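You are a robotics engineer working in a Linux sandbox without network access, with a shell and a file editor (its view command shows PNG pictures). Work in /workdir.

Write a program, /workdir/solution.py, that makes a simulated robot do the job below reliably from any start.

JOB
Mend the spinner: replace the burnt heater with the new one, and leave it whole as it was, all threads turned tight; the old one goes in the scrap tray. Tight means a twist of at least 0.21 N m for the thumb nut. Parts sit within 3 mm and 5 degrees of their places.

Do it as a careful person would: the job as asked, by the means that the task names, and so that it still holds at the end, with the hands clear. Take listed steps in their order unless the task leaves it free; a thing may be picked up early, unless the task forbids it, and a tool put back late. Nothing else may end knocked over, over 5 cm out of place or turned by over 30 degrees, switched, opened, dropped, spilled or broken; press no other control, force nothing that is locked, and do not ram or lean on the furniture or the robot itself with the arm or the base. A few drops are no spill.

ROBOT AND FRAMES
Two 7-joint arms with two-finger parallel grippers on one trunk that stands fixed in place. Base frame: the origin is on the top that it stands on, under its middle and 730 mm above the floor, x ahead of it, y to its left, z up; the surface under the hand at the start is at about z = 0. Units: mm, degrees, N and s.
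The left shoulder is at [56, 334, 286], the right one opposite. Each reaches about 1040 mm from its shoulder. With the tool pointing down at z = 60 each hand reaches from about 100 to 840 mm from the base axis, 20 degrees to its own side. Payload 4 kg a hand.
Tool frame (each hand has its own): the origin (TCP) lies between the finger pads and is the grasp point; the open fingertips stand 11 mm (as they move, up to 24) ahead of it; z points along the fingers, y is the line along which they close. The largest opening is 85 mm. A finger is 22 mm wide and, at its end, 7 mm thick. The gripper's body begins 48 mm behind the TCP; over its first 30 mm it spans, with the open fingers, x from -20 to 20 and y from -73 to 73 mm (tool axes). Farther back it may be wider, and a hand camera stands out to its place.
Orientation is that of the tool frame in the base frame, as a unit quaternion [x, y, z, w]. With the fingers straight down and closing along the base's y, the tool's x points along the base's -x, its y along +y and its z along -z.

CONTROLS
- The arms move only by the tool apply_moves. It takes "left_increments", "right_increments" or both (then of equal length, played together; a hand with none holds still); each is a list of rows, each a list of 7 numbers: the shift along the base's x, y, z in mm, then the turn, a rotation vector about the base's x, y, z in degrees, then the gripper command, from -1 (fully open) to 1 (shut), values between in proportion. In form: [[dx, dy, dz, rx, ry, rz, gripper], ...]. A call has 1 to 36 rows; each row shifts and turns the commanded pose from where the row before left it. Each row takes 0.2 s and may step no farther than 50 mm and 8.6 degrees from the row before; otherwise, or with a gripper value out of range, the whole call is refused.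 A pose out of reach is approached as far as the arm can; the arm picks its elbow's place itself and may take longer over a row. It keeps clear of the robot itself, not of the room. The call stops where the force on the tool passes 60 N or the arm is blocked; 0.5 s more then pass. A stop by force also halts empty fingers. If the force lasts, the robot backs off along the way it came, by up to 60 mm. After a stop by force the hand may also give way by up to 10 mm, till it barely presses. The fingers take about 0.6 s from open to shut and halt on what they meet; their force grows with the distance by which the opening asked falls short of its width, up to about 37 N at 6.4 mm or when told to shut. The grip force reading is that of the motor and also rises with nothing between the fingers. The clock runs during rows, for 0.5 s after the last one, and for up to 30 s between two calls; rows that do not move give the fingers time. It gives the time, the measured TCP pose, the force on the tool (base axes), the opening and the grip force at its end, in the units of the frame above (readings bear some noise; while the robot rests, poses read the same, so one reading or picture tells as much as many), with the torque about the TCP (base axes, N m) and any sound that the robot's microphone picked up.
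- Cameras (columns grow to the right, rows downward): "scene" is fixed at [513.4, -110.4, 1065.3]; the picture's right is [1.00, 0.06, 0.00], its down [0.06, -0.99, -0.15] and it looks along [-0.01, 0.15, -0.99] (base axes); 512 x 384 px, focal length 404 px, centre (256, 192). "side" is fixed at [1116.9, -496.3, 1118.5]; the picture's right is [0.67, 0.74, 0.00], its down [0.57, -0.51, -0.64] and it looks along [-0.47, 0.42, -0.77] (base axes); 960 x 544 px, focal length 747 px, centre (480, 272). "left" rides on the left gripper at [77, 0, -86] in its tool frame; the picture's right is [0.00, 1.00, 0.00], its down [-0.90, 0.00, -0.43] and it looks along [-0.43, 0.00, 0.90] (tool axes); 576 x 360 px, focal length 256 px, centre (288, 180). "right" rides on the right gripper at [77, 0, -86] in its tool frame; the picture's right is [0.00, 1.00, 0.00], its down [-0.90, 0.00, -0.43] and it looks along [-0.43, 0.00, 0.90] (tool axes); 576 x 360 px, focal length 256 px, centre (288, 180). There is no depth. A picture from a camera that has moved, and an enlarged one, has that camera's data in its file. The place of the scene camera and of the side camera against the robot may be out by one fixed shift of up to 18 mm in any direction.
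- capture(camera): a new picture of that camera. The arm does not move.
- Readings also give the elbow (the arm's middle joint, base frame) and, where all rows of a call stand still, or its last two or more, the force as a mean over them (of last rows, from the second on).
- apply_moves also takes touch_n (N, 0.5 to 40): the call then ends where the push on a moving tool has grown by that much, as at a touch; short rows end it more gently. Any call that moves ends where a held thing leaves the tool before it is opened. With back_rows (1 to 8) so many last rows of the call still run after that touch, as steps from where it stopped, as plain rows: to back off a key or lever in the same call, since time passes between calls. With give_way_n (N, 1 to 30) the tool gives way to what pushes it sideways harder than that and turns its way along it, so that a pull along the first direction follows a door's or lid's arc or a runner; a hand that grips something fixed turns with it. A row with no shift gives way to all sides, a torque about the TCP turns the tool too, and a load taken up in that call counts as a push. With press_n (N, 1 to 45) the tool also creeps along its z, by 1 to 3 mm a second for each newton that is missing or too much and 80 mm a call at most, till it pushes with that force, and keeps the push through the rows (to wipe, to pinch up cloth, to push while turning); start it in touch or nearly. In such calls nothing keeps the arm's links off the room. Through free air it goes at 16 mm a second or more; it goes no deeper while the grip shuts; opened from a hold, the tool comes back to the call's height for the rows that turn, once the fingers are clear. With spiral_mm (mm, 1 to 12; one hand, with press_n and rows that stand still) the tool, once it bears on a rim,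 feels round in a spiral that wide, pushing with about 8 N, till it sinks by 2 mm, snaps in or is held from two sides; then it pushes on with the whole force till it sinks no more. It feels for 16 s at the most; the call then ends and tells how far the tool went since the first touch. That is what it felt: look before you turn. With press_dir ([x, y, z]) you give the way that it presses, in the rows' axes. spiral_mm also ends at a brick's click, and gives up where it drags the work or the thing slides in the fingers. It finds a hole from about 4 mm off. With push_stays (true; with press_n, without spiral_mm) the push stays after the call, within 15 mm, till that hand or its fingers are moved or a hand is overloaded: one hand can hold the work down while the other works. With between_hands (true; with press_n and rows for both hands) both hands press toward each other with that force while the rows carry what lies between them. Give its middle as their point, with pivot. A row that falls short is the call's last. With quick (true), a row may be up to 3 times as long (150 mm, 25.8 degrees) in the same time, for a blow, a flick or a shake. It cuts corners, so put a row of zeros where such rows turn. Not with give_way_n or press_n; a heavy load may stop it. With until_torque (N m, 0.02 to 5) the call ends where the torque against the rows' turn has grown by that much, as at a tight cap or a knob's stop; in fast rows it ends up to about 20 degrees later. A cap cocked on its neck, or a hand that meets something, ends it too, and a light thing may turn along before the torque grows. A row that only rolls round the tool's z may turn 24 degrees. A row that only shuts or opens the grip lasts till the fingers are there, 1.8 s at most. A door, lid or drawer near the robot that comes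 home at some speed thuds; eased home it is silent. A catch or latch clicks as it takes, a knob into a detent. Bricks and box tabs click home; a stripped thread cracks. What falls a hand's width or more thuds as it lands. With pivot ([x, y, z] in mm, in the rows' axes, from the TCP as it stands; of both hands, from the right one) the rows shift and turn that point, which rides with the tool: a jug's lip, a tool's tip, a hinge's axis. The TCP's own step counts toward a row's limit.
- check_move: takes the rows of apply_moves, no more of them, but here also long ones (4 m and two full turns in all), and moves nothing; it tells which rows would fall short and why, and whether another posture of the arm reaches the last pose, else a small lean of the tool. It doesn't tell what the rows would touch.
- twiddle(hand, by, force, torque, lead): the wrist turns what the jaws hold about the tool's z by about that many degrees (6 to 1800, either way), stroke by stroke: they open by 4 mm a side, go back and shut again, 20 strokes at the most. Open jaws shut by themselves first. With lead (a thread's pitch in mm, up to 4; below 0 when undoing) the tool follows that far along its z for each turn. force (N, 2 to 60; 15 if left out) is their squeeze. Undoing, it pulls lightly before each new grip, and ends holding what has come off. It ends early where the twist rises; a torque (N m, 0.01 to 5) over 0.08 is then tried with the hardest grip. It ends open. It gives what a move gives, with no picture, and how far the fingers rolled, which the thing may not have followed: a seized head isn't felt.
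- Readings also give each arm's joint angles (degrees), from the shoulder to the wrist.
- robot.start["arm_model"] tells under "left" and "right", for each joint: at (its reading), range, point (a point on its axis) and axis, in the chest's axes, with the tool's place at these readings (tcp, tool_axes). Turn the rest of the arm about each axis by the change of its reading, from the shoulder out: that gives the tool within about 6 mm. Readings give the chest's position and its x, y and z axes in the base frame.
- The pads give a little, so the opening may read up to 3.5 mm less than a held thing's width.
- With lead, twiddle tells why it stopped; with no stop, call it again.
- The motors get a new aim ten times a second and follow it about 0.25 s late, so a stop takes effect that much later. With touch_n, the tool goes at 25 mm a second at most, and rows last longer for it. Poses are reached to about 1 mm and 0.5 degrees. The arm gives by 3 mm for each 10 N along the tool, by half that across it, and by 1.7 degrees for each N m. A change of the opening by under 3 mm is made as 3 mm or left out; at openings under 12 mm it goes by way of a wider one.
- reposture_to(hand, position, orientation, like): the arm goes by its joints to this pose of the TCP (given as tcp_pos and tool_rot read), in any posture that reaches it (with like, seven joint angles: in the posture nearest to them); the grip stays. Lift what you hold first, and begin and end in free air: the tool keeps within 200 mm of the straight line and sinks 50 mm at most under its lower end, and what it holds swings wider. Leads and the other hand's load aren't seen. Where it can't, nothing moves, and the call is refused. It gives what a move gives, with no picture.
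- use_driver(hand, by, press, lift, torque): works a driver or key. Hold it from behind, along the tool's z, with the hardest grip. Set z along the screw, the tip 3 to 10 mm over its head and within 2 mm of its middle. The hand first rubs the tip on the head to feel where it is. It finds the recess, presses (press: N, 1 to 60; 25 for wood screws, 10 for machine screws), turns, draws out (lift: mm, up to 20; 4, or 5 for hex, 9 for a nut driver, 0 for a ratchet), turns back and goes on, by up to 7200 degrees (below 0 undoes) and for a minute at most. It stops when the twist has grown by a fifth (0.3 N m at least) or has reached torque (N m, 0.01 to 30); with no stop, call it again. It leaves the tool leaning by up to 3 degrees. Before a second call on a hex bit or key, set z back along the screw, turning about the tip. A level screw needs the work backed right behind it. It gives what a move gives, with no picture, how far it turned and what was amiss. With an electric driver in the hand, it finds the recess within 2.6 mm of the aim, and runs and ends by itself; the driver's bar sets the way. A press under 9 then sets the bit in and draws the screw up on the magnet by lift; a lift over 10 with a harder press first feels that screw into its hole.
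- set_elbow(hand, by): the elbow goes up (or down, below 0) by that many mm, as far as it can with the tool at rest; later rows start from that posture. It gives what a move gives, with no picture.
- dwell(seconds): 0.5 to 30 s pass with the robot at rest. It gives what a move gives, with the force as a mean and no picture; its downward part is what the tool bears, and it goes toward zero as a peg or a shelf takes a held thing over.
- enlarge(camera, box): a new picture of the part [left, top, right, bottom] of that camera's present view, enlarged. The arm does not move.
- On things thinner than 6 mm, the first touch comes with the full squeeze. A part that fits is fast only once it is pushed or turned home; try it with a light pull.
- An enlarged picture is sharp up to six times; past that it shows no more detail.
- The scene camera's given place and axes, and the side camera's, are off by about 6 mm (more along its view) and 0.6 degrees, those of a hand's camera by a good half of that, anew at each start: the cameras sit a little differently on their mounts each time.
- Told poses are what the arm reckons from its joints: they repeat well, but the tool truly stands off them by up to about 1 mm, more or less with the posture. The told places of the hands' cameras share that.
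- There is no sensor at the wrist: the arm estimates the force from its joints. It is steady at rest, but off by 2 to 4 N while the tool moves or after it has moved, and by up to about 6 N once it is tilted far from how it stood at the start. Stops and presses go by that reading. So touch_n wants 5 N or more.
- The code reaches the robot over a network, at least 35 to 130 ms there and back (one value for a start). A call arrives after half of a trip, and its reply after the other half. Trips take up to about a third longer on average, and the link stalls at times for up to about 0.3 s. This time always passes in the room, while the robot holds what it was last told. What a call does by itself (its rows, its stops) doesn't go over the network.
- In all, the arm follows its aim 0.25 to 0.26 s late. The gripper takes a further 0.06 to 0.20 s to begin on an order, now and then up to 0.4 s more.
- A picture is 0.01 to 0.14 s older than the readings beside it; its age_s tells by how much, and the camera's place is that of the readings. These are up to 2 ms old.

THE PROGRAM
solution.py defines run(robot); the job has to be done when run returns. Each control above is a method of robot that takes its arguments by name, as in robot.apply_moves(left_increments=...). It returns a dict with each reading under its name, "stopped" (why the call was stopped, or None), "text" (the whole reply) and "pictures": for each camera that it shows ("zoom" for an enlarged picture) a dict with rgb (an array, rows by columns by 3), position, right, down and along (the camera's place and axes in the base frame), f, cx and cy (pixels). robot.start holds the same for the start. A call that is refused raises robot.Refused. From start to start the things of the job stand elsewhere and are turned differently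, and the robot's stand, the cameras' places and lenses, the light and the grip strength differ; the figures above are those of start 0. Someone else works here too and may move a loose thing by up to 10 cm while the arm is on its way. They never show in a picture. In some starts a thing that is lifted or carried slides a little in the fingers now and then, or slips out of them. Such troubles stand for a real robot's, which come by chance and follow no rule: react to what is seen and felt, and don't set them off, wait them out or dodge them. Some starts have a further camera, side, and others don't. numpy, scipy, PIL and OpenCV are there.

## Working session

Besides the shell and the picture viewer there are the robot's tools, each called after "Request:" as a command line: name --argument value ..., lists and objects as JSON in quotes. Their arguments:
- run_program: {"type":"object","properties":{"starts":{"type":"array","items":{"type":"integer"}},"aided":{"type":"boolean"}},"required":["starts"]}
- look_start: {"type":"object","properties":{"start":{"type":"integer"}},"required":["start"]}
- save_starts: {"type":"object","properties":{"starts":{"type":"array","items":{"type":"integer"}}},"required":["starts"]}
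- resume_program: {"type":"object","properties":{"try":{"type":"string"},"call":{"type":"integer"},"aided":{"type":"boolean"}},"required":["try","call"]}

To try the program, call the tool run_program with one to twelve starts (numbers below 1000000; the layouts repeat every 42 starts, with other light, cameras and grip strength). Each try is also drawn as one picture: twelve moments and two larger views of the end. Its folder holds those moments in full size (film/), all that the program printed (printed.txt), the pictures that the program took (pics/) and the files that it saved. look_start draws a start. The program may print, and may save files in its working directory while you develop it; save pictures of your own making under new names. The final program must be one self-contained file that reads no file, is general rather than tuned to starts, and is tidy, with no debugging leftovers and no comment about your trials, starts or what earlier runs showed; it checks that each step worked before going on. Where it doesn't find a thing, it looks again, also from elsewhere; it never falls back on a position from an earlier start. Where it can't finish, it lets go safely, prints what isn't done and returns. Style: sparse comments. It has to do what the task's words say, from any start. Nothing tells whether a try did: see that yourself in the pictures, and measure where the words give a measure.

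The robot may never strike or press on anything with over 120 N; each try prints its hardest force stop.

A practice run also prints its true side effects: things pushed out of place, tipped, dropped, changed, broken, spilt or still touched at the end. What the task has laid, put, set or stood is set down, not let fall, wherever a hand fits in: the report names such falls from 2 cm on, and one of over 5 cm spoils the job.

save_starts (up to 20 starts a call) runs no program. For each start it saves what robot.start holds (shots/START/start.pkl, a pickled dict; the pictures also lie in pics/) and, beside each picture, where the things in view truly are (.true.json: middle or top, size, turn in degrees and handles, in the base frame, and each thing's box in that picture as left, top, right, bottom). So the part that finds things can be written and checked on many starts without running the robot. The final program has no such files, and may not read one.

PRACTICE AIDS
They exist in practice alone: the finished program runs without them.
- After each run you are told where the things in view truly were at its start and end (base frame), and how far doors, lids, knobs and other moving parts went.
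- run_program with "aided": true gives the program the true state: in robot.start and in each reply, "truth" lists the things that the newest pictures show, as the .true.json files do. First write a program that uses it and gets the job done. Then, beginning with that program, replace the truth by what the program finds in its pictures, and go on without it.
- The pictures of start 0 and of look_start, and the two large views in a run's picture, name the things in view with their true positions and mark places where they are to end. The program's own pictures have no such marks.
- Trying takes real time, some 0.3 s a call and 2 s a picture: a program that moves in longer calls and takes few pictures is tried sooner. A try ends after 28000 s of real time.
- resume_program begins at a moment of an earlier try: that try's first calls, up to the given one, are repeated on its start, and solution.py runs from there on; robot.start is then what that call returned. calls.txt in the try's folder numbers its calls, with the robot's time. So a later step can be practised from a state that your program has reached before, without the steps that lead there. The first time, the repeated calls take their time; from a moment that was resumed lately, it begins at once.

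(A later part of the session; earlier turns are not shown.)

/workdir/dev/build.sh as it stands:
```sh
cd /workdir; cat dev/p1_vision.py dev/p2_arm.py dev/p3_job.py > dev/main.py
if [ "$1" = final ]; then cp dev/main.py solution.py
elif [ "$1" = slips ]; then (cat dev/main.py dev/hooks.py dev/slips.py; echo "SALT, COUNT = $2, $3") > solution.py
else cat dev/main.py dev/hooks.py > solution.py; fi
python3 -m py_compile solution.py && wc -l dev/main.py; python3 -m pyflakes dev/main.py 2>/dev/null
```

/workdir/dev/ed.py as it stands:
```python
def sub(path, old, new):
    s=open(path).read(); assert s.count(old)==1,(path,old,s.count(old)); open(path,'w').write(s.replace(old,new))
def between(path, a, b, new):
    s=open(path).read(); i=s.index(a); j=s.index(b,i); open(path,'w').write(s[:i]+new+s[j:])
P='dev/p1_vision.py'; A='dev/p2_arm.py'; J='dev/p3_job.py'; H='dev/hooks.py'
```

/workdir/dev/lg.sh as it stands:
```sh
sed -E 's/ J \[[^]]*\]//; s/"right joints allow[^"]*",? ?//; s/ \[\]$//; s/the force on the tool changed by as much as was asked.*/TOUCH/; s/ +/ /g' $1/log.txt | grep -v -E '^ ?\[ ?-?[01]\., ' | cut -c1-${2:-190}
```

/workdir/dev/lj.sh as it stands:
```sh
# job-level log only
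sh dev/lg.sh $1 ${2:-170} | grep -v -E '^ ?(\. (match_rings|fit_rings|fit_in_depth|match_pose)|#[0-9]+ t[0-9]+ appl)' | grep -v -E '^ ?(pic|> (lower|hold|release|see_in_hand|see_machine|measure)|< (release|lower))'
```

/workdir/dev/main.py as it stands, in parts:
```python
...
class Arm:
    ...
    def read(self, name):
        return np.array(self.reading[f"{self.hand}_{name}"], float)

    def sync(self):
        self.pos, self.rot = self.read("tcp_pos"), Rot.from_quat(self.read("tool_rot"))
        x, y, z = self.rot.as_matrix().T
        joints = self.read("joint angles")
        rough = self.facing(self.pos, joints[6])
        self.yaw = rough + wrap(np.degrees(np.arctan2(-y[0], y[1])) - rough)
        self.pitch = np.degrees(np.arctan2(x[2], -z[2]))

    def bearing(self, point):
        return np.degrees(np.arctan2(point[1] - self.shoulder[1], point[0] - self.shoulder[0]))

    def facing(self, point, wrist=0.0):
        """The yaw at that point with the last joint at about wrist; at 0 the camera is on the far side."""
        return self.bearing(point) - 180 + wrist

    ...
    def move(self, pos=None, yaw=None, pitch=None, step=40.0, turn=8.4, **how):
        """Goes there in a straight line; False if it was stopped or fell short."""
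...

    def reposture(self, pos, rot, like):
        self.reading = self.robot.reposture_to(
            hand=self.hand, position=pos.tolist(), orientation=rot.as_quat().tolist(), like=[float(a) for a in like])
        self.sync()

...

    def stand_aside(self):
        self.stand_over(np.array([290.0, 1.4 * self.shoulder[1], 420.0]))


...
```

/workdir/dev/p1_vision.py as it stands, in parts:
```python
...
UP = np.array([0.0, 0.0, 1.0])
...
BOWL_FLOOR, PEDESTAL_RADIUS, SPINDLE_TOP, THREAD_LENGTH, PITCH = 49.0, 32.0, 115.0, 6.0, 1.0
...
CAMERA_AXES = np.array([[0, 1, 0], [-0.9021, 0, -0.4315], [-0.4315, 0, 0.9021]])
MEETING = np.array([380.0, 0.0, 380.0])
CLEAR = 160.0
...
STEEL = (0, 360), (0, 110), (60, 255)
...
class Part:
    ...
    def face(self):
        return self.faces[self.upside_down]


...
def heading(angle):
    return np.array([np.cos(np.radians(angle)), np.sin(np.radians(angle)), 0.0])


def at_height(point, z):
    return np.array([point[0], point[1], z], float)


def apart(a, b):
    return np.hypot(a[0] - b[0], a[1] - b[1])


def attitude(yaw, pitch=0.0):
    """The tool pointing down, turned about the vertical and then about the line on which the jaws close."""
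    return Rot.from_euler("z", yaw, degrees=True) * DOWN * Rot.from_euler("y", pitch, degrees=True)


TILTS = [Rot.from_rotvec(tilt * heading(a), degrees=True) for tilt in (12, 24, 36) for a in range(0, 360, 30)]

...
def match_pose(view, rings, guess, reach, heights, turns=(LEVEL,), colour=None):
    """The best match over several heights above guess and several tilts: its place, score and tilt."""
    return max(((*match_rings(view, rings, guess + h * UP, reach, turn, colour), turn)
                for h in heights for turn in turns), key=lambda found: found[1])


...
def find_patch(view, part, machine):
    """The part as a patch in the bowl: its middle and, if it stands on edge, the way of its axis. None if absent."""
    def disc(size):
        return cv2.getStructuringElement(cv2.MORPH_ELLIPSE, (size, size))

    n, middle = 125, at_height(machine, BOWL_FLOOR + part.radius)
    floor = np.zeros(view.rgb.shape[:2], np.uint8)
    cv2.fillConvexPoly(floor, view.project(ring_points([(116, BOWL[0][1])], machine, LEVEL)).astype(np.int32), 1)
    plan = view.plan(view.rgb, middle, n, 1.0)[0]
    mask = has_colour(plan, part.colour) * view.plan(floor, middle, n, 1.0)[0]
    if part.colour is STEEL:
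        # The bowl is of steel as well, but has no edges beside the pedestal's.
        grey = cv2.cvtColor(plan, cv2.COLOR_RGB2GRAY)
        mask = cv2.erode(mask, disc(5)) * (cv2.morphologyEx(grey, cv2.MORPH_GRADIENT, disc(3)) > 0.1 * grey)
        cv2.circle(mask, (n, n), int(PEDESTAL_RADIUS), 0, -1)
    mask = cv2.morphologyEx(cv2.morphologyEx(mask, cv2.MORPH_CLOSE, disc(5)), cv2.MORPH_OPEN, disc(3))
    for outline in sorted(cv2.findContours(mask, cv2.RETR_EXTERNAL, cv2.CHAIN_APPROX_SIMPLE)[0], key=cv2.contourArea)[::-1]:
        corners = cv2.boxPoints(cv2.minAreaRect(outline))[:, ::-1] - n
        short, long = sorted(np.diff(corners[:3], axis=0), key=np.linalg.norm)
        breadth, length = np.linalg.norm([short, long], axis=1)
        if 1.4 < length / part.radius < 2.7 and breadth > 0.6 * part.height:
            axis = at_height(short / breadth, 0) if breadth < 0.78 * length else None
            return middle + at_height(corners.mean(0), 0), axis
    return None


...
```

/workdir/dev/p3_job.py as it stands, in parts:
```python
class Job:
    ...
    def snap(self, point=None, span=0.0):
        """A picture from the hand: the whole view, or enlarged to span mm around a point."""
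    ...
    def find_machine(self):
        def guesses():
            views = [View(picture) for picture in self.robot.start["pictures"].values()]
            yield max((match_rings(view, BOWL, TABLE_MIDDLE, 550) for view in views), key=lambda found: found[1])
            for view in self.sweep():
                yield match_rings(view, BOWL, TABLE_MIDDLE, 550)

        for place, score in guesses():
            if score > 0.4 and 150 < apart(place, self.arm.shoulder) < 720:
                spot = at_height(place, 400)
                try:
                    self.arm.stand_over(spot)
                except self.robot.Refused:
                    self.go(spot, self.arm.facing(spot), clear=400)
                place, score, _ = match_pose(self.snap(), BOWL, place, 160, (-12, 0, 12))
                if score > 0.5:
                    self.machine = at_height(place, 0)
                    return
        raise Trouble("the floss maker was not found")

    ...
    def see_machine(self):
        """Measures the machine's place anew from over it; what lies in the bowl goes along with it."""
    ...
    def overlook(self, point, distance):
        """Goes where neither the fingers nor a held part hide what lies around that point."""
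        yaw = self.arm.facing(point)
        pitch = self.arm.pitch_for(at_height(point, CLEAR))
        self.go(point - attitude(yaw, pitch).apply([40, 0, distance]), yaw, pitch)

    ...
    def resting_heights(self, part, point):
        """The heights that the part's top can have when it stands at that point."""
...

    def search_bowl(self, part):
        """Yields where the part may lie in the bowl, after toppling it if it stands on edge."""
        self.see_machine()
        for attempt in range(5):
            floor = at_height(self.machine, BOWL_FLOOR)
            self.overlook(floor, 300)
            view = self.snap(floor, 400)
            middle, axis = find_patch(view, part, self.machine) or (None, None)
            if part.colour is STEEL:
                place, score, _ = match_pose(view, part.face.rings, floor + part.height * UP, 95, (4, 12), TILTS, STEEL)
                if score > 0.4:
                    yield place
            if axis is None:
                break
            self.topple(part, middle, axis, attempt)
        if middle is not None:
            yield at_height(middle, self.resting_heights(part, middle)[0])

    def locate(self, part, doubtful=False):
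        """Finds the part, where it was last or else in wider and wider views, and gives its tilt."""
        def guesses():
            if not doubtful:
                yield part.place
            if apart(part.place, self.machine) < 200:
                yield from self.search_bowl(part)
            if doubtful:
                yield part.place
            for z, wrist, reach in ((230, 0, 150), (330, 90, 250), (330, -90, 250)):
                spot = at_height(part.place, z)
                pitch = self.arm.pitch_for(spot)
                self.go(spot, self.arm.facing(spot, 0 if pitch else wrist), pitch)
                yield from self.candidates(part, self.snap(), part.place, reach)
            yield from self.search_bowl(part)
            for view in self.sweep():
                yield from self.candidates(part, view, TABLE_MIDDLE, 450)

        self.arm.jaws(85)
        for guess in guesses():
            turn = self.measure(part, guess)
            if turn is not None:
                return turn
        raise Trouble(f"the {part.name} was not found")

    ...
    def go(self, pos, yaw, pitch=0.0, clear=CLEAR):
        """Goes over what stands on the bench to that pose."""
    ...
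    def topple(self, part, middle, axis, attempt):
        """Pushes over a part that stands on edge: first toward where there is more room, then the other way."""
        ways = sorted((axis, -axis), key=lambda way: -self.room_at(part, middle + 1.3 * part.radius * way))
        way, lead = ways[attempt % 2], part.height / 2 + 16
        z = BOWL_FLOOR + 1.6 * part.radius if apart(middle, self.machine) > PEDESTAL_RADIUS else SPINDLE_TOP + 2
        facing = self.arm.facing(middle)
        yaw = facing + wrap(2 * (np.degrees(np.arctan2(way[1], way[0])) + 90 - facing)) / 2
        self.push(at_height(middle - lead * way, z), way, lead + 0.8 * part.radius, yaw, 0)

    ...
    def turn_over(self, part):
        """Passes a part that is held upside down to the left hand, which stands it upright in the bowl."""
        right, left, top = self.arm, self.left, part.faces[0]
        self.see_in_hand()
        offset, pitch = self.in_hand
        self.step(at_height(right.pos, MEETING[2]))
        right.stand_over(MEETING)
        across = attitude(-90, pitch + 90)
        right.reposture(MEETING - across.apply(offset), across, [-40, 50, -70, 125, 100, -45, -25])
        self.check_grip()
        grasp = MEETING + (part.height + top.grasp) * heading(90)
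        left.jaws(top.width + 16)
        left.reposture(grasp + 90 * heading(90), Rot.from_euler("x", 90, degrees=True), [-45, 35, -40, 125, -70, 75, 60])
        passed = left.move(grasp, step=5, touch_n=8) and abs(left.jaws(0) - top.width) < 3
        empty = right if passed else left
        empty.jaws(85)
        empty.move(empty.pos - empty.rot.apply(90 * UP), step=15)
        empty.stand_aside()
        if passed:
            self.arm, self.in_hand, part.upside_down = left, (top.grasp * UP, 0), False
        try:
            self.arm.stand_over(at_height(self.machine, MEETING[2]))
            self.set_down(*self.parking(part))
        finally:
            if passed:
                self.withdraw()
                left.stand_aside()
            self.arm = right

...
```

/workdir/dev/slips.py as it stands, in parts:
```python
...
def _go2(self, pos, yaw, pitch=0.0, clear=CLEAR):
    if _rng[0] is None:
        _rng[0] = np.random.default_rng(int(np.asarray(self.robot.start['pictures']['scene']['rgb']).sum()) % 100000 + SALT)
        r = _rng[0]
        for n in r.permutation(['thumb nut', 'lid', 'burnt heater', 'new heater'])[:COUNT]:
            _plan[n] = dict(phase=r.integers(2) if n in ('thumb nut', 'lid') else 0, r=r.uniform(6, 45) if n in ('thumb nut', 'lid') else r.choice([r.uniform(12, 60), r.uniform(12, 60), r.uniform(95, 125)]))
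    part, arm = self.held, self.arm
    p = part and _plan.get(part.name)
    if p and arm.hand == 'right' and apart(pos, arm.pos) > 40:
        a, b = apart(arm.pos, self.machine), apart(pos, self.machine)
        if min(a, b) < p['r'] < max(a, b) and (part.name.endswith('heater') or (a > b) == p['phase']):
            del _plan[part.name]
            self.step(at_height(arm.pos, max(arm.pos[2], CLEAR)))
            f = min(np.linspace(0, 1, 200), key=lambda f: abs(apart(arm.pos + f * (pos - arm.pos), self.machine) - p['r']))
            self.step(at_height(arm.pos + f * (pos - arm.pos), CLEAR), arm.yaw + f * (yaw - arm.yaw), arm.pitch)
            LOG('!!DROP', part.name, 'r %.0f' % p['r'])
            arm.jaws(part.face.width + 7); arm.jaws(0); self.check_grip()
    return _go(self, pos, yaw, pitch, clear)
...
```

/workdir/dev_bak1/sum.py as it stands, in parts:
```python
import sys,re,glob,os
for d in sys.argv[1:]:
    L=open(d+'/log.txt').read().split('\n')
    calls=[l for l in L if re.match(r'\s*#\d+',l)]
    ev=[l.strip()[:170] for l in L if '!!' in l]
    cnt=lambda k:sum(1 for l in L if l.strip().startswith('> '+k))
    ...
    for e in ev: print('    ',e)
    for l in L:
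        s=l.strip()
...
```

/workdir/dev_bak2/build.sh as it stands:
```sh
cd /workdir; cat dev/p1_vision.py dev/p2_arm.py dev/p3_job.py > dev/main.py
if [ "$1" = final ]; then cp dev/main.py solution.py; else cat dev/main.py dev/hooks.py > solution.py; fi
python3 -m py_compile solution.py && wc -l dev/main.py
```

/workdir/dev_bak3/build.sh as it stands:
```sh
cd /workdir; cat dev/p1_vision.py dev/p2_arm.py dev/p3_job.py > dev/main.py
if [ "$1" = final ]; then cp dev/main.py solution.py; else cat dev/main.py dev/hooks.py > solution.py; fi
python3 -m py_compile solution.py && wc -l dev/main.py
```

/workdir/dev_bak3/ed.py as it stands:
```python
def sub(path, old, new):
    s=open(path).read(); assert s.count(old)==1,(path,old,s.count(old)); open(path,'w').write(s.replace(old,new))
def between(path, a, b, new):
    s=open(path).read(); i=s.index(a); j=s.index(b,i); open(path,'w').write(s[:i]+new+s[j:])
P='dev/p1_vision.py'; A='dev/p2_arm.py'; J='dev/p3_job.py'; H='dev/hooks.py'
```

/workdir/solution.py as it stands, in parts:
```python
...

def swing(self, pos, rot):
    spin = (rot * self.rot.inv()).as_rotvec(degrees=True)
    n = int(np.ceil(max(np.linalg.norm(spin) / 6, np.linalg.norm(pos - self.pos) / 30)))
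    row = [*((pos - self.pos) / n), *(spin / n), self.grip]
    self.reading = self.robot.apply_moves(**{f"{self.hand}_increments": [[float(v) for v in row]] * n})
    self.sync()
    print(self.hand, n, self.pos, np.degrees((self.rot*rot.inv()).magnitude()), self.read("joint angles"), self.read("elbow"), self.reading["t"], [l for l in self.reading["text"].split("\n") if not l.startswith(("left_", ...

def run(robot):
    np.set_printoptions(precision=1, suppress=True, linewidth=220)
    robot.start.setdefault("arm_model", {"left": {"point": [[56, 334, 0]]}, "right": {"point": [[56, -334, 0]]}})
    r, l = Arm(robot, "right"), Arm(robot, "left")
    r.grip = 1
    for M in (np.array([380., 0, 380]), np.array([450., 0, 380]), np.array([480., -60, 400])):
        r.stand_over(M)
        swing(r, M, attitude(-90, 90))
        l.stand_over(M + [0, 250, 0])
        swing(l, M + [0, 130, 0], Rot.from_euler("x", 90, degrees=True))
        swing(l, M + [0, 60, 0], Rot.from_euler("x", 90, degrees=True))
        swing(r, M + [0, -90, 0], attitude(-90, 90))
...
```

View /workdir/dev/m.png

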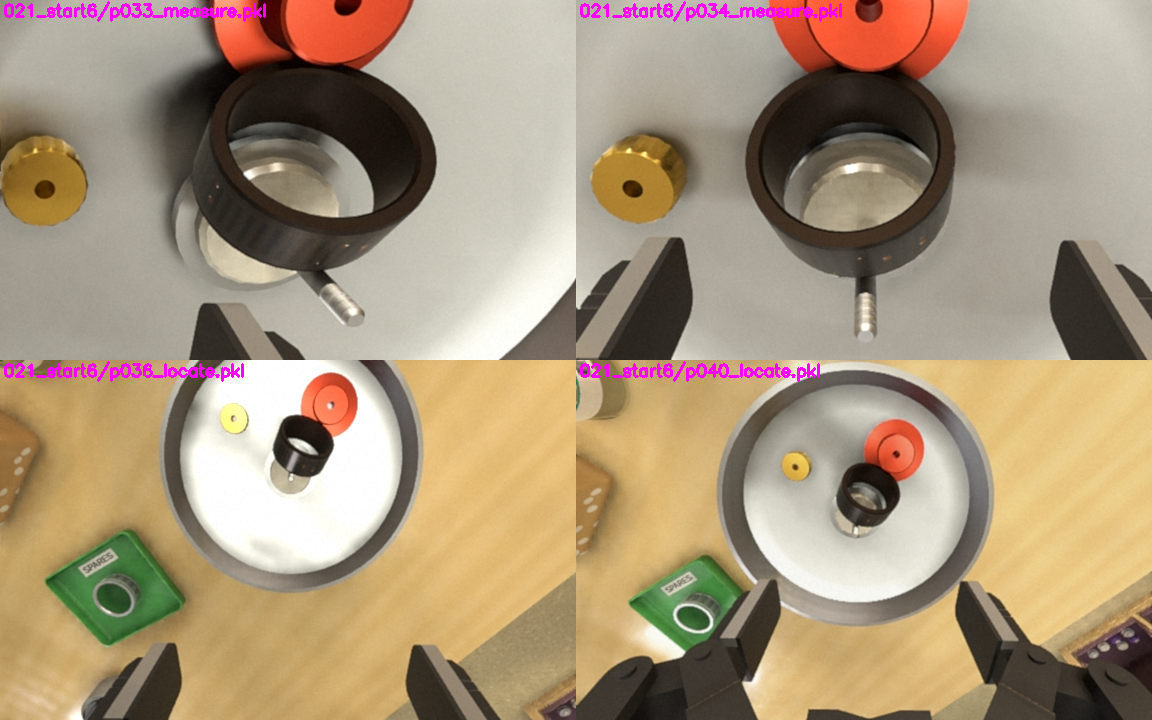

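```bash
cd /workdir && python3 - <<'E'
exec(open('dev/ed.py').read())
sub(P,"for tilt in (12, 24, 36)","for tilt in range(12, 61, 12)")
sub(P,"MEETING = np.array([380.0, 0.0, 380.0])","MEETING = np.array([450.0, 0.0, 400.0])")
between(A,"    def reposture(self","    def stand_aside",'''    def swing(self, pos, rot):
        """Goes to any pose in free air, turning the shortest way."""
        way = np.r_[pos - self.pos, (rot * self.rot.inv()).as_rotvec(degrees=True)]
        count = int(max(np.linalg.norm(way[:3]) / 30, np.linalg.norm(way[3:]) / 6)) + 1
        rows = np.diff(np.round(np.outer(np.arange(count + 1) / count, way), 1), axis=0)
        self.reading = self.robot.apply_moves(**{f"{self.hand}_increments": [[*row, self.grip] for row in rows.tolist()]})
        self.sync()

    def stand_over(self, point):
        """Goes there with the elbow up and the last joint in the middle of its range."""
        yaw, like = self.facing(point), [float(self.bearing(point)), 30, 0, 70, 0, 80, 0]
        try:
            self.reading = self.robot.reposture_to(
                hand=self.hand, position=point.tolist(), orientation=attitude(yaw).as_quat().tolist(), like=like)
            self.sync()
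        except self.robot.Refused:
            self.move(point, yaw, 0)

''')
sub(J,'''                spot = at_height(place, 400)
                try:
                    self.arm.stand_over(spot)
                except self.robot.Refused:
                    self.go(spot, self.arm.facing(spot), clear=400)
''','''                self.arm.stand_over(at_height(place, 400))
''')
sub(J,"right.reposture(MEETING - across.apply(offset), across, [-40, 50, -70, 125, 100, -45, -25])","right.swing(MEETING - across.apply(offset), across)")
sub(J,'''        left.reposture(grasp + 90 * heading(90), Rot.from_euler("x", 90, degrees=True), [-45, 35, -40, 125, -70, 75, 60])
''','''        left.stand_over(grasp + 230 * heading(90))
        left.swing(grasp + 90 * heading(90), Rot.from_euler("x", 90, degrees=True))
''')
between(J,"    def search_bowl(self","    def locate(self",'''    def search_bowl(self, part):
        """Yields where the part may lie in the bowl. What stands on edge or can't be made out is pushed over."""
        self.see_machine()
        floor = at_height(self.machine, BOWL_FLOOR)
        for attempt in range(5):
            self.overlook(floor, 300)
            view = self.snap(floor, 400)
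            if part.colour is STEEL:
                place, score, _ = match_pose(view, part.face.rings, floor + part.height * UP, 95, (4, 12), TILTS, STEEL)
                if score > 0.4:
                    yield place
            middle, axis = find_patch(view, part, self.machine)
            if middle is None:
                return
            if axis is None:
                yield at_height(middle, self.resting_heights(part, middle)[0])
                axis = np.cross(UP, middle - floor) / apart(middle, floor)
            self.topple(part, middle, axis, attempt)

''')
sub(P,"the way of its axis. None if absent.\"\"\"","the way of its axis.\"\"\"")
sub(P,'''            return middle + at_height(corners.mean(0), 0), axis
    return None
''','''            return middle + at_height(corners.mean(0), 0), axis
    return None, None
''')
sub(J,'''        z = BOWL_FLOOR + 1.6 * part.radius if apart(middle, self.machine) > PEDESTAL_RADIUS else SPINDLE_TOP + 2
''','''        past_spindle = min(apart(middle + t * way, self.machine) for t in np.linspace(-lead, part.radius)) > 17
        z = BOWL_FLOOR + 1.6 * part.radius if past_spindle else SPINDLE_TOP + 2
''')
sub('dev/slips.py',"int(np.asarray(self.robot.start['pictures']['scene']['rgb']).sum()) % 100000 + SALT","int(sum(abs(np.array(t.get('centre', [0]))).sum() for t in self.robot.start['truth'] if t['name'] == 'hire floss maker')) + 1000 * SALT")
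sub('dev/slips.py',"r.choice([r.uniform(12, 60), r.uniform(12, 60), r.uniform(95, 125)])","r.uniform(12, 105)")
E
sh dev/build.sh slips 1 2
```

```text
1095 dev/main.py
```

Request:
run_program --starts '[0,4,6,7,8,9,10,11]' --aided true

```text
start 0: the program ran to its end; ended at 954 s after 454 calls; force stops 0; side effects: none; picture: runs/023_start0/film.png
truly, at the start (base frame, mm): hire floss maker middle [465.0, -24.0, 58.0], turned 31.0 degrees; new heater middle [146.0, 101.0, 17.0], turned -12.0 degrees; spinner lid middle [465.0, -24.0, 92.0], turned 31.0 degrees; thumb nut middle [465.0, -24.0, 114.0], turned 31.0 degrees; burnt heater middle [465.0, -24.0, 71.0], turned 31.0 degrees; scrap tray top [789.0, 78.0, 4.0], turned 11.0 degrees; favour jar lid middle [400.0, 315.0, 81.0], turned -180.0 degrees; favour jar middle [400.0, 315.0, 43.0], turned -180.0 degrees; floss maker leaflet middle [672.0, 292.0, 133.0], turned 6.0 degrees; kraft party bag middle [240.0, 315.0, 59.0]
truly, at the end (base frame, mm): hire floss maker middle [465.0, -24.0, 58.0], turned 31.0 degrees; new heater middle [465.0, -24.0, 71.0], turned -58.0 degrees; spinner lid middle [466.0, -24.0, 92.0], turned 19.0 degrees; thumb nut middle [465.0, -24.0, 113.0], turned 76.0 degrees; burnt heater middle [785.0, 76.0, 17.0], turned -17.0 degrees; scrap tray top [789.0, 78.0, 4.0], turned 11.0 degrees; scrap tray middle [789.0, 78.0, 11.0], turned 11.0 degrees; floss maker leaflet middle [672.0, 292.0, 133.0], turned 6.0 degrees; favour jar lid middle [400.0, 315.0, 81.0], turned -180.0 degrees; kraft party bag middle [240.0, 315.0, 59.0]; favour jar middle [400.0, 315.0, 43.0], turned -180.0 degrees
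the burnt heater slipped out of the fingers
the thumb nut slipped out of the fingers
the thumb nut slipped out of the fingers
The spinner is mended.

start 4: the program ran to its end; ended at 794 s after 410 calls; force stops 0; side effects: none; picture: runs/023_start4/film.png
truly, at the start (base frame, mm): hire floss maker middle [267.0, -136.0, 58.0], turned -81.0 degrees; new heater middle [312.0, 228.0, 17.0], turned -104.0 degrees; spinner lid middle [267.0, -136.0, 92.0], turned -81.0 degrees; thumb nut middle [267.0, -136.0, 114.0], turned -81.0 degrees; burnt heater middle [267.0, -136.0, 71.0], turned -81.0 degrees; scrap tray top [340.0, -461.0, 4.0], turned -93.0 degrees; favour jar lid middle [565.0, -50.0, 81.0], turned 90.0 degrees; floss maker leaflet middle [543.0, -354.0, 133.0], turned -89.0 degrees; favour jar middle [565.0, -50.0, 43.0], turned 90.0 degrees; kraft party bag middle [565.0, 110.0, 59.0]; scrap tray middle [340.0, -461.0, 11.0], turned -93.0 degrees
truly, at the end (base frame, mm): hire floss maker middle [267.0, -136.0, 58.0], turned -81.0 degrees; new heater middle [267.0, -136.0, 71.0], turned -174.0 degrees; spinner lid middle [267.0, -136.0, 92.0], turned -92.0 degrees; thumb nut middle [267.0, -136.0, 113.0], turned -142.0 degrees; burnt heater middle [341.0, -461.0, 17.0], turned -149.0 degrees; scrap tray top [340.0, -461.0, 4.0], turned -93.0 degrees; scrap tray middle [340.0, -461.0, 11.0], turned -93.0 degrees; floss maker leaflet middle [543.0, -354.0, 133.0], turned -89.0 degrees
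the thumb nut slipped out of the fingers
the new heater slipped out of the fingers
The spinner is mended.

start 6: the program ran to its end; ended at 934 s after 459 calls; force stops 0; side effects: none; picture: runs/023_start6/film.png
truly, at the start (base frame, mm): hire floss maker middle [474.0, 19.0, 58.0], turned -24.0 degrees; new heater middle [188.0, 100.0, 17.0], turned -22.0 degrees; spinner lid middle [474.0, 19.0, 92.0], turned -24.0 degrees; thumb nut middle [474.0, 19.0, 114.0], turned -24.0 degrees; burnt heater middle [474.0, 19.0, 71.0], turned -24.0 degrees; scrap tray top [788.0, 93.0, 4.0], turned -3.0 degrees; favour jar lid middle [400.0, 315.0, 81.0], turned -180.0 degrees; kraft party bag middle [240.0, 315.0, 59.0]; favour jar middle [400.0, 315.0, 43.0], turned -180.0 degrees; spares tray middle [189.0, 104.0, 11.0], turned -22.0 degrees
truly, at the end (base frame, mm): hire floss maker middle [477.0, 1.0, 58.0], turned -19.0 degrees; new heater middle [477.0, 1.0, 71.0], turned -57.0 degrees; spinner lid middle [476.0, 1.0, 92.0], turned -34.0 degrees; thumb nut middle [477.0, 1.0, 113.0], turned -141.0 degrees; burnt heater middle [798.0, 96.0, 17.0], turned 88.0 degrees; scrap tray top [788.0, 93.0, 4.0], turned -3.0 degrees; scrap tray middle [788.0, 93.0, 11.0], turned -3.0 degrees; floss maker leaflet middle [745.0, 307.0, 133.0], turned -1.0 degrees; favour jar lid middle [400.0, 315.0, 81.0], turned -180.0 degrees; kraft party bag middle [205.0, 288.0, 59.0]; favour jar middle [400.0, 315.0, 43.0], turned -180.0 degrees
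the thumb nut slipped out of the fingers
the burnt heater slipped out of the fingers
The spinner is mended.

start 7: the program ran to its end; ended at 636 s after 228 calls; force stops 0; side effects: maker burnt was dropped, not set down; picture: runs/023_start7/film.png
truly, at the start (base frame, mm): hire floss maker middle [336.0, -159.0, 58.0], turned -64.0 degrees; new heater middle [149.0, 118.0, 17.0], turned -60.0 degrees; spinner lid middle [336.0, -159.0, 92.0], turned -64.0 degrees; thumb nut middle [336.0, -159.0, 114.0], turned -64.0 degrees; burnt heater middle [336.0, -159.0, 71.0], turned -64.0 degrees; scrap tray top [623.0, -368.0, 4.0], turned -10.0 degrees; favour jar lid middle [506.0, 81.0, 81.0], turned 135.0 degrees; favour jar middle [506.0, 81.0, 43.0], turned 135.0 degrees; scrap tray middle [623.0, -368.0, 11.0], turned -10.0 degrees; kraft party bag middle [392.0, 194.0, 59.0]; floss maker leaflet middle [739.0, -167.0, 133.0], turned -45.0 degrees
truly, at the end (base frame, mm): hire floss maker middle [336.0, -159.0, 58.0], turned -64.0 degrees; new heater middle [149.0, 118.0, 17.0], turned -60.0 degrees; spinner lid middle [409.0, -158.0, 62.0], turned -96.0 degrees; thumb nut middle [350.0, -84.0, 58.0], turned 66.0 degrees; burnt heater middle [294.0, -215.0, 76.0], turned 53.0 degrees; scrap tray top [623.0, -368.0, 4.0], turned -10.0 degrees; favour jar lid middle [506.0, 81.0, 81.0], turned 135.0 degrees; favour jar middle [506.0, 81.0, 43.0], turned 135.0 degrees; scrap tray middle [623.0, -368.0, 11.0], turned -10.0 degrees; spares tray middle [153.0, 120.0, 11.0], turned -60.0 degrees
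the burnt heater slipped out of the fingers
Stopped: the burnt heater was not found. Not done: put the burnt heater in the scrap tray; fit the new heater; put the lid on; screw the thumb nut tight; check the scrap tray.

start 8: the program ran to its end; ended at 897 s after 426 calls; force stops 0; side effects: none; picture: runs/023_start8/film.png
truly, at the start (base frame, mm): hire floss maker middle [438.0, 7.0, 58.0], turned 14.0 degrees; new heater middle [148.0, 159.0, 17.0], turned 0.0 degrees; spinner lid middle [438.0, 7.0, 92.0], turned 14.0 degrees; thumb nut middle [438.0, 7.0, 114.0], turned 14.0 degrees; burnt heater middle [438.0, 7.0, 71.0], turned 14.0 degrees; scrap tray top [828.0, 30.0, 4.0], turned 4.0 degrees; favour jar lid middle [400.0, 315.0, 81.0], turned -180.0 degrees; favour jar middle [400.0, 315.0, 43.0], turned -180.0 degrees; kraft party bag middle [240.0, 315.0, 59.0]; floss maker leaflet middle [685.0, 302.0, 133.0], turned 3.0 degrees; spares tray middle [148.0, 163.0, 11.0], turned 0.0 degrees
truly, at the end (base frame, mm): hire floss maker middle [438.0, 7.0, 58.0], turned 14.0 degrees; new heater middle [438.0, 7.0, 71.0], turned -115.0 degrees; spinner lid middle [437.0, 6.0, 92.0], turned -78.0 degrees; thumb nut middle [438.0, 7.0, 113.0], turned 62.0 degrees; burnt heater middle [829.0, 31.0, 17.0], turned -3.0 degrees; scrap tray top [828.0, 30.0, 4.0], turned 4.0 degrees; scrap tray middle [828.0, 30.0, 11.0], turned 4.0 degrees; floss maker leaflet middle [685.0, 302.0, 133.0], turned 3.0 degrees; favour jar lid middle [400.0, 315.0, 81.0], turned -180.0 degrees; kraft party bag middle [240.0, 315.0, 59.0]; favour jar middle [400.0, 315.0, 43.0], turned -180.0 degrees
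the new heater slipped out of the fingers
the lid slipped out of the fingers
The spinner is mended.

start 9: the program ran to its end; ended at 751 s after 364 calls; force stops 0; side effects: none; picture: runs/023_start9/film.png
truly, at the start (base frame, mm): hire floss maker middle [481.0, -47.0, 58.0], turned 24.0 degrees; new heater middle [160.0, 141.0, 17.0], turned -23.0 degrees; spinner lid middle [481.0, -47.0, 92.0], turned 24.0 degrees; thumb nut middle [481.0, -47.0, 114.0], turned 25.0 degrees; burnt heater middle [481.0, -47.0, 71.0], turned 24.0 degrees; scrap tray top [755.0, 41.0, 4.0], turned 12.0 degrees; favour jar lid middle [400.0, 315.0, 81.0], turned -180.0 degrees; favour jar middle [400.0, 315.0, 43.0], turned -180.0 degrees; floss maker leaflet middle [667.0, 289.0, 133.0], turned -1.0 degrees; kraft party bag middle [240.0, 315.0, 59.0]; spares tray middle [161.0, 145.0, 11.0], turned -23.0 degrees
truly, at the end (base frame, mm): hire floss maker middle [482.0, -47.0, 58.0], turned 24.0 degrees; new heater middle [481.0, -47.0, 71.0], turned -68.0 degrees; spinner lid middle [481.0, -47.0, 92.0], turned -55.0 degrees; thumb nut middle [482.0, -47.0, 113.0], turned 130.0 degrees; burnt heater middle [756.0, 42.0, 17.0], turned 18.0 degrees; scrap tray top [755.0, 41.0, 4.0], turned 12.0 degrees; scrap tray middle [755.0, 41.0, 11.0], turned 12.0 degrees; floss maker leaflet middle [667.0, 289.0, 133.0], turned -1.0 degrees; favour jar lid middle [400.0, 315.0, 81.0], turned -180.0 degrees; kraft party bag middle [240.0, 315.0, 59.0]; favour jar middle [400.0, 315.0, 43.0], turned -180.0 degrees
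the lid slipped out of the fingers
the thumb nut slipped out of the fingers
The spinner is mended.

start 10: the program ran to its end; ended at 1143 s after 532 calls; force stops 0; side effects: none; picture: runs/023_start10/film.png
truly, at the start (base frame, mm): hire floss maker middle [315.0, -216.0, 58.0], turned -71.0 degrees; new heater middle [125.0, 100.0, 17.0], turned -35.0 degrees; spinner lid middle [315.0, -216.0, 92.0], turned -71.0 degrees; thumb nut middle [315.0, -216.0, 114.0], turned -71.0 degrees; burnt heater middle [315.0, -216.0, 71.0], turned -71.0 degrees; scrap tray top [588.0, -335.0, 4.0], turned -28.0 degrees; favour jar lid middle [506.0, 81.0, 81.0], turned 135.0 degrees; favour jar middle [506.0, 81.0, 43.0], turned 135.0 degrees; scrap tray middle [588.0, -335.0, 11.0], turned -28.0 degrees; kraft party bag middle [392.0, 194.0, 59.0]; floss maker leaflet middle [679.0, -138.0, 133.0], turned -46.0 degrees
truly, at the end (base frame, mm): hire floss maker middle [315.0, -216.0, 58.0], turned -71.0 degrees; new heater middle [315.0, -216.0, 71.0], turned -118.0 degrees; spinner lid middle [315.0, -216.0, 92.0], turned -46.0 degrees; thumb nut middle [315.0, -216.0, 113.0], turned -39.0 degrees; burnt heater middle [588.0, -335.0, 17.0], turned -160.0 degrees; scrap tray top [588.0, -335.0, 4.0], turned -28.0 degrees; scrap tray middle [588.0, -335.0, 11.0], turned -28.0 degrees; floss maker leaflet middle [679.0, -138.0, 133.0], turned -46.0 degrees
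the lid slipped out of the fingers
the burnt heater slipped out of the fingers
the new heater slipped out of the fingers
The spinner is mended.

start 11: the program ran to its end; ended at 851 s after 393 calls; force stops 0; side effects: none; picture: runs/023_start11/film.png
truly, at the start (base frame, mm): hire floss maker middle [273.0, -193.0, 58.0], turned -25.0 degrees; new heater middle [139.0, 73.0, 17.0], turned -66.0 degrees; spinner lid middle [273.0, -193.0, 92.0], turned -25.0 degrees; thumb nut middle [273.0, -193.0, 114.0], turned -25.0 degrees; burnt heater middle [273.0, -193.0, 71.0], turned -25.0 degrees; scrap tray top [584.0, -328.0, 4.0], turned -35.0 degrees; favour jar lid middle [506.0, 81.0, 81.0], turned 135.0 degrees; favour jar middle [506.0, 81.0, 43.0], turned 135.0 degrees; floss maker leaflet middle [700.0, -117.0, 133.0], turned -46.0 degrees; kraft party bag middle [392.0, 194.0, 59.0]; scrap tray middle [584.0, -328.0, 11.0], turned -35.0 degrees
truly, at the end (base frame, mm): hire floss maker middle [273.0, -193.0, 58.0], turned -25.0 degrees; new heater middle [271.0, -193.0, 71.0], turned -111.0 degrees; spinner lid middle [272.0, -192.0, 92.0], turned -50.0 degrees; thumb nut middle [273.0, -193.0, 113.0], turned 20.0 degrees; burnt heater middle [584.0, -328.0, 17.0], turned -66.0 degrees; scrap tray top [584.0, -328.0, 4.0], turned -35.0 degrees; scrap tray middle [584.0, -328.0, 11.0], turned -35.0 degrees; floss maker leaflet middle [700.0, -117.0, 133.0], turned -46.0 degrees; kraft party bag middle [392.0, 194.0, 59.0]; favour jar lid middle [506.0, 81.0, 81.0], turned 135.0 degrees
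the burnt heater slipped out of the fingers
the lid slipped out of the fingers
The spinner is mended.
```

```bash
cd /workdir && python3 dev/sum.py runs/023_start* | grep -v 'EXC' | cut -c1-170; sh dev/lj.sh runs/023_start6 | sed -n '/DROP burnt/,/< scrap_old/p' | cut -c1-150; grep -n MOVED runs/023_start6/log.txt
```

```text
023_start0 #454 t954 meas 17 err 2.2 tray 4 pick 8 gaps [1.6, 9.9, -2.7] the burnt heater slipped out of the fingers | the thumb nut slipped out of the fingers | the thum
     !!DROP burnt heater r 55
     < measure (None, 'TRUE', (([518., -1., 89.]), 35, 'age', 0))
     < measure (None, 'TRUE', (([518., -1., 89.]), 35, 'age', 0))
     < measure ((([509. , 23.2, 79.6]), 'tilt 11.2'), 'TRUE', (([510., 21., 80.]), 11, 'age', 0))
     !!DROP thumb nut r 34
     < measure (None, 'TRUE', (([466. , 43. , 66.5]), 180, 'age', 0))
     < measure ((([465.8, 42.9, 66. ]), 'tilt 180.0'), 'TRUE', (([466. , 43. , 66.5]), 180, 'age', 0))
     #330 t669 appl 10[ 0. 0. 45.1 0. 0. 0. ] g1.00 {'touch_n': 14} -> [465.8, 42.7, 102.9] F [-1.4, 2.4, -0.6] Mz -0.08 w 0.0 29.2 'stopped in row 7 (right hand): the he
023_start10 #531 t1143 meas 19 err 7.7 tray 5 pick 8 gaps [30.7, 11.5, 14.1] the lid slipped out of the fingers | the burnt heater slipped out of the fingers | the new he
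     !!DROP lid r 11
     < measure (None, 'TRUE', (([ 402., -221., 75.]), 180, 'age', 0))
     < measure ((([ 402.1, -220.8, 75. ]), 'tilt 180.0'), 'TRUE', (([ 402., -221., 75.]), 180, 'age', 0))
     slid [-0.1 0. 1.3 0. ] -> [ 0.3 -0.2 0.5 0. -0.3 -0.2 1. 180. ]
     < measure (None, 'TRUE', (([ 313., -267., 87.]), 39, 'age', 0))
     < measure ((([ 313.5, -274.7, 84.4]), 'tilt 39.2'), 'TRUE', (([ 313., -267., 87.]), 39, 'age', 0))
     !!DROP burnt heater r 82
     < measure ((([ 387.1, -259.6, 86.8]), 'tilt 34.9'), 'TRUE', (([ 386., -252., 88.]), 35, 'age', 0))
     #344 t730 appl 10[ 189.9 -315.9 -0.1 0. 0. -57.3] g1.00 -> [243.6, -97.3, 159.9] F [0.1, 1.4, -1.5] Mz -0.02 w 0.0 31.8 'heard: thud', 'stopped in row 7 (right hand)
023_start11 #393 t851 meas 15 err 2.2 tray 4 pick 7 gaps [4.3] the burnt heater slipped out of the fingers | the lid slipped out of the fingers | OK
     !!DROP burnt heater r 93
     < measure (None, 'TRUE', (([ 321., -215., 88.]), 33, 'age', 0))
     < measure (None, 'TRUE', (([ 321., -215., 88.]), 33, 'age', 0))
     < measure ((([ 317.5, -234.2, 79.9]), 'tilt 10.4'), 'TRUE', (([ 319., -232., 80.]), 11, 'age', 0))
     !!DROP lid r 26
     < measure (None, 'TRUE', (([ 338., -189., 75.]), 0, 'age', 0))
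023_start4 #409 t794 meas 15 err 4.5 tray 3 pick 8 gaps [4.8] the thumb nut slipped out of the fingers | the new heater slipped out of the fingers | OK
     !!DROP thumb nut r 18
     < measure ((([268. , -90.8, 66. ]), 'tilt 180.0'), 'TRUE', (([268. , -91. , 66.5]), 180, 'age', 0))
     slid [ 0. -0. 9. 0.] -> [-5.0e-01 -1.0e-01 9.6e+00 0.0e+00 -1.0e-01 1.0e-01 9.4e+00 1.8e+02]
     !!DROP new heater r 34
     < measure ((([276.8, -97.5, 80.5]), 'tilt 20.3'), 'TRUE', (([ 275., -102., 84.]), 21, 'age', 0))
     < measure ((([ 267.6, -137.5, 102. ]), 'tilt 1.5'), 'TRUE', (([ 267., -136., 105.]), 0, 'age', 0))
     < is_seated False
     < assemble False
     < measure ((([ 265.7, -137.2, 100.9]), 'tilt 0.9'), 'TRUE', (([ 267., -136., 105.]), 0, 'age', 0))
     slid [ 0.3 -0. 10.7 0. ] -> [ 1.9 -0.1 6.4 0. 1.4 -0.6 6.9 0. ]
023_start6 #458 t934 meas 16 err 4.2 tray 4 pick 7 gaps [349.8, 388.0, 8.6, 8.7, 23.6] the thumb nut slipped out of the fingers | the burnt heater slipped out of the fing
     !!DROP thumb nut r 35
     < measure ((([469.9, 72.4, 66. ]), 'tilt 180.0'), 'TRUE', (([469. , 73. , 66.5]), 180, 'age', 0))
     slid [-0.2 0. 9.3 0. ] -> [ -0.3 0.2 9.2 0. 0.7 -1. 8.9 180. ]
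     #105 t275 LEFTappl 34[ 25.2 -7.9 0. -178.8 48.4 -188.3] g1.00 -> [462.5, 29.7, 402.7] F [2.8, -1.6, -3.7] Mz 0.04 w 26.7 40.1 ['left hand out of reach, approached as
     #106 t276 LEFTappl 24[ 87.2 2.9 -242.7 -120.5 38.8 -127.1] g1.00 -> [465.7, 36.7, 404.9] F [3.1, -1.2, -2.8] Mz -0.02 w 26.7 39.7 ['left hand out of reach, approache
     #107 t277 LEFTappl 30[ 84. -4.1 -284.9 -119.5 37.3 -127.5] g1.00 {'touch_n': 12} -> [469.1, 42.0, 406.4] F [2.3, -1.3, -2.2] Mz 0.1 w 26.7 40.1 ['left hand out of re
     #108 t278 LEFTappl 36[ 41.4 -4.8 -174.5 -55.4 -50.5 -0.2] g1.00 {'touch_n': 6} -> [471.8, 47.8, 408.5] F [2.1, -0.8, -2.8] Mz 0.02 w 26.7 39.5 ["left joints allow a 
     < set_down False
     #110 t280 LEFTappl 24[ 77.9 -15.2 -288.5 -117.7 34.5 -129. ] g1.00 -> [475.7, 51.1, 444.6] F [3.1, -0.7, -2.5] Mz 0.22 w 26.7 39.4 ["left joints allow a turn about t
     #111 t280 LEFTappl 34[ 74. -18.5 -324.6 -113.3 33.6 -126.9] g1.00 {'touch_n': 12} -> [475.9, 52.9, 446.5] F [2.5, -1.3, -1.5] Mz -0.02 w 26.7 40.2 ['left hand out of
     #112 t281 LEFTappl 36[ 34.1 -9.3 -175.2 -46.6 -45.6 -0.1] g1.00 {'touch_n': 6} -> [476.5, 55.2, 447.1] F [3.3, -1.8, -2.2] Mz 0.05 w 26.7 40.1 ["left joints allow a 
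     < set_down False
023_start7 #228 t636 meas 8 err 0.2 tray 2 pick 3 gaps [] the burnt heater slipped out of the fingers | Stopped: the burnt heater was not found. Not done: put the burnt h
     !!DROP burnt heater r 25
     < measure (None, 'TRUE', (([ 328., -248., 90.]), 90, 'age', 0))
     < measure (None, 'TRUE', (([ 294., -215., 89.]), 90, 'age', 0))
     < measure (None, 'TRUE', (([ 294., -215., 89.]), 90, 'age', 0))
     < measure (None, 'TRUE', (([ 294., -215., 89.]), 90, 'age', 0))
     < measure (None, 'TRUE', (([ 294., -215., 89.]), 90, 'age', 0))
     < measure (None, 'TRUE', (([ 294., -215., 89.]), 90, 'age', 0))
023_start8 #426 t897 meas 15 err 6.8 tray 3 pick 7 gaps [13.9, 23.8, 23.8, 3.3] the new heater slipped out of the fingers | the lid slipped out of the fingers | OK
     !!DROP new heater r 33
     < measure (None, 'TRUE', (([402., 26., 83.]), 19, 'age', 0))
     < measure ((([402.7, 25.1, 89.8]), 'tilt 19.2'), 'TRUE', (([402., 26., 83.]), 19, 'age', 0))
     !!DROP lid r 36
     < measure (None, 'TRUE', (([521., 26., 75.]), 180, 'age', 0))
     < measure ((([522. , 26.8, 75. ]), 'tilt 180.0'), 'TRUE', (([521., 26., 75.]), 180, 'age', 0))
     slid [ 0.3 -0. 1.9 0. ] -> [ 0.4 0. 1. 0. -1.2 0.4 2.2 180. ]
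023_start9 #364 t751 meas 13 err 0.7 tray 3 pick 7 gaps [] the lid slipped out of the fingers | the thumb nut slipped out of the fingers | OK
     !!DROP lid r 23
     < measure (None, 'TRUE', (([562., -31., 75.]), 0, 'age', 0))
     !!DROP thumb nut r 27
     < measure (None, 'TRUE', (([474. , 26. , 71.5]), 90, 'age', 0))
 !!DROP burnt heater r 23
 !!EXC set_down Slipped('the burnt heater slipped out of the fingers')
 !!EXC scrap_old Slipped('the burnt heater slipped out of the fingers')
 > scrap_old
 > see_tray scrap tray
 . find_tray [789. 91.5 4. ] 0.98
 < see_tray (([789. , 91.5, 4. ]), 'TRUE', ([788., 93., 11.]))
 > pick burnt heater 30
 > locate burnt heater False
 < measure (None, 'TRUE', (([481., 30., 92.]), 53, 'age', 0))
 < see_machine (([477.5, -0. , 0. ]), '', 'TRUE', ([477., 1., 58.]))
 . find_patch (array([481.5, 28.5, 77. ]), None)
 . triangulate [482.3 38.7 87.3]
 < measure (None, 'TRUE', (([481., 30., 92.]), 53, 'age', 0))
 > topple burnt heater [481.5 28.5 77. ] [-1. 0.1 0. ] 0
 < topple None
 . find_patch (array([482.8, 45.8, 77. ]), array([-0., 1., 0.]))
 > topple burnt heater [482.8 45.8 77. ] [-0. 1. 0.] 1
 < topple None
 . find_patch (array([482.8, 34.7, 77. ]), None)
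 . triangulate [482.7 37.2 83.1]
 < measure ((([482.7, 37.2, 83.1]), 'tilt 21.1'), 'TRUE', (([481., 33., 84.]), 21, 'age', 0))
 < locate 
 > take burnt heater Rotation.from_matrix(array([[ 1. , -0. , 0.1],
 [ 0. , 0.9, 0.4],
 [-0.1, -0.4, 0.9]])) -79.01896854874073 0
 < hold (True, (([-0.5, 0. , 1.1]), (0.0)))
 < take True
 > set_down [516. -60.9 49. ] -237.67851685605697
 < set_down True
 > locate burnt heater False
 . triangulate [515.6 -58.6 75.6]
 < measure ((([515.7, -58.8, 75. ]), 'tilt 0.0'), 'TRUE', (([515., -58., 75.]), 0, 'age', 0))
 < locate 
 > centre_in_tray burnt heater
 < centre_in_tray False
 > take burnt heater Rotation.from_matrix(array([[1., 0., 0.],
 < hold (True, (([-0. , -0. , 0.1]), (0.0)))
 < take True
 < pick None
 > set_down [789. 91.5 4. ] -149.96570512414445
 < set_down True
 > is_scrapped
 > see_tray scrap tray
 . find_tray [789.2 91.3 4. ] 0.98
 < see_tray (([789.2, 91.3, 4. ]), 'TRUE', ([788., 93., 11.]))
 < is_scrapped True
 < scrap_old True
226:     !!MOVED hire floss maker [474.  19.  58.] [477.   1.  58.]
227:     !!MOVED kraft party bag [240. 315.  59.] [205. 288.  59.]
258:     !!MOVED floss maker leaflet [740. 310. 133.] [745. 307. 133.]
```

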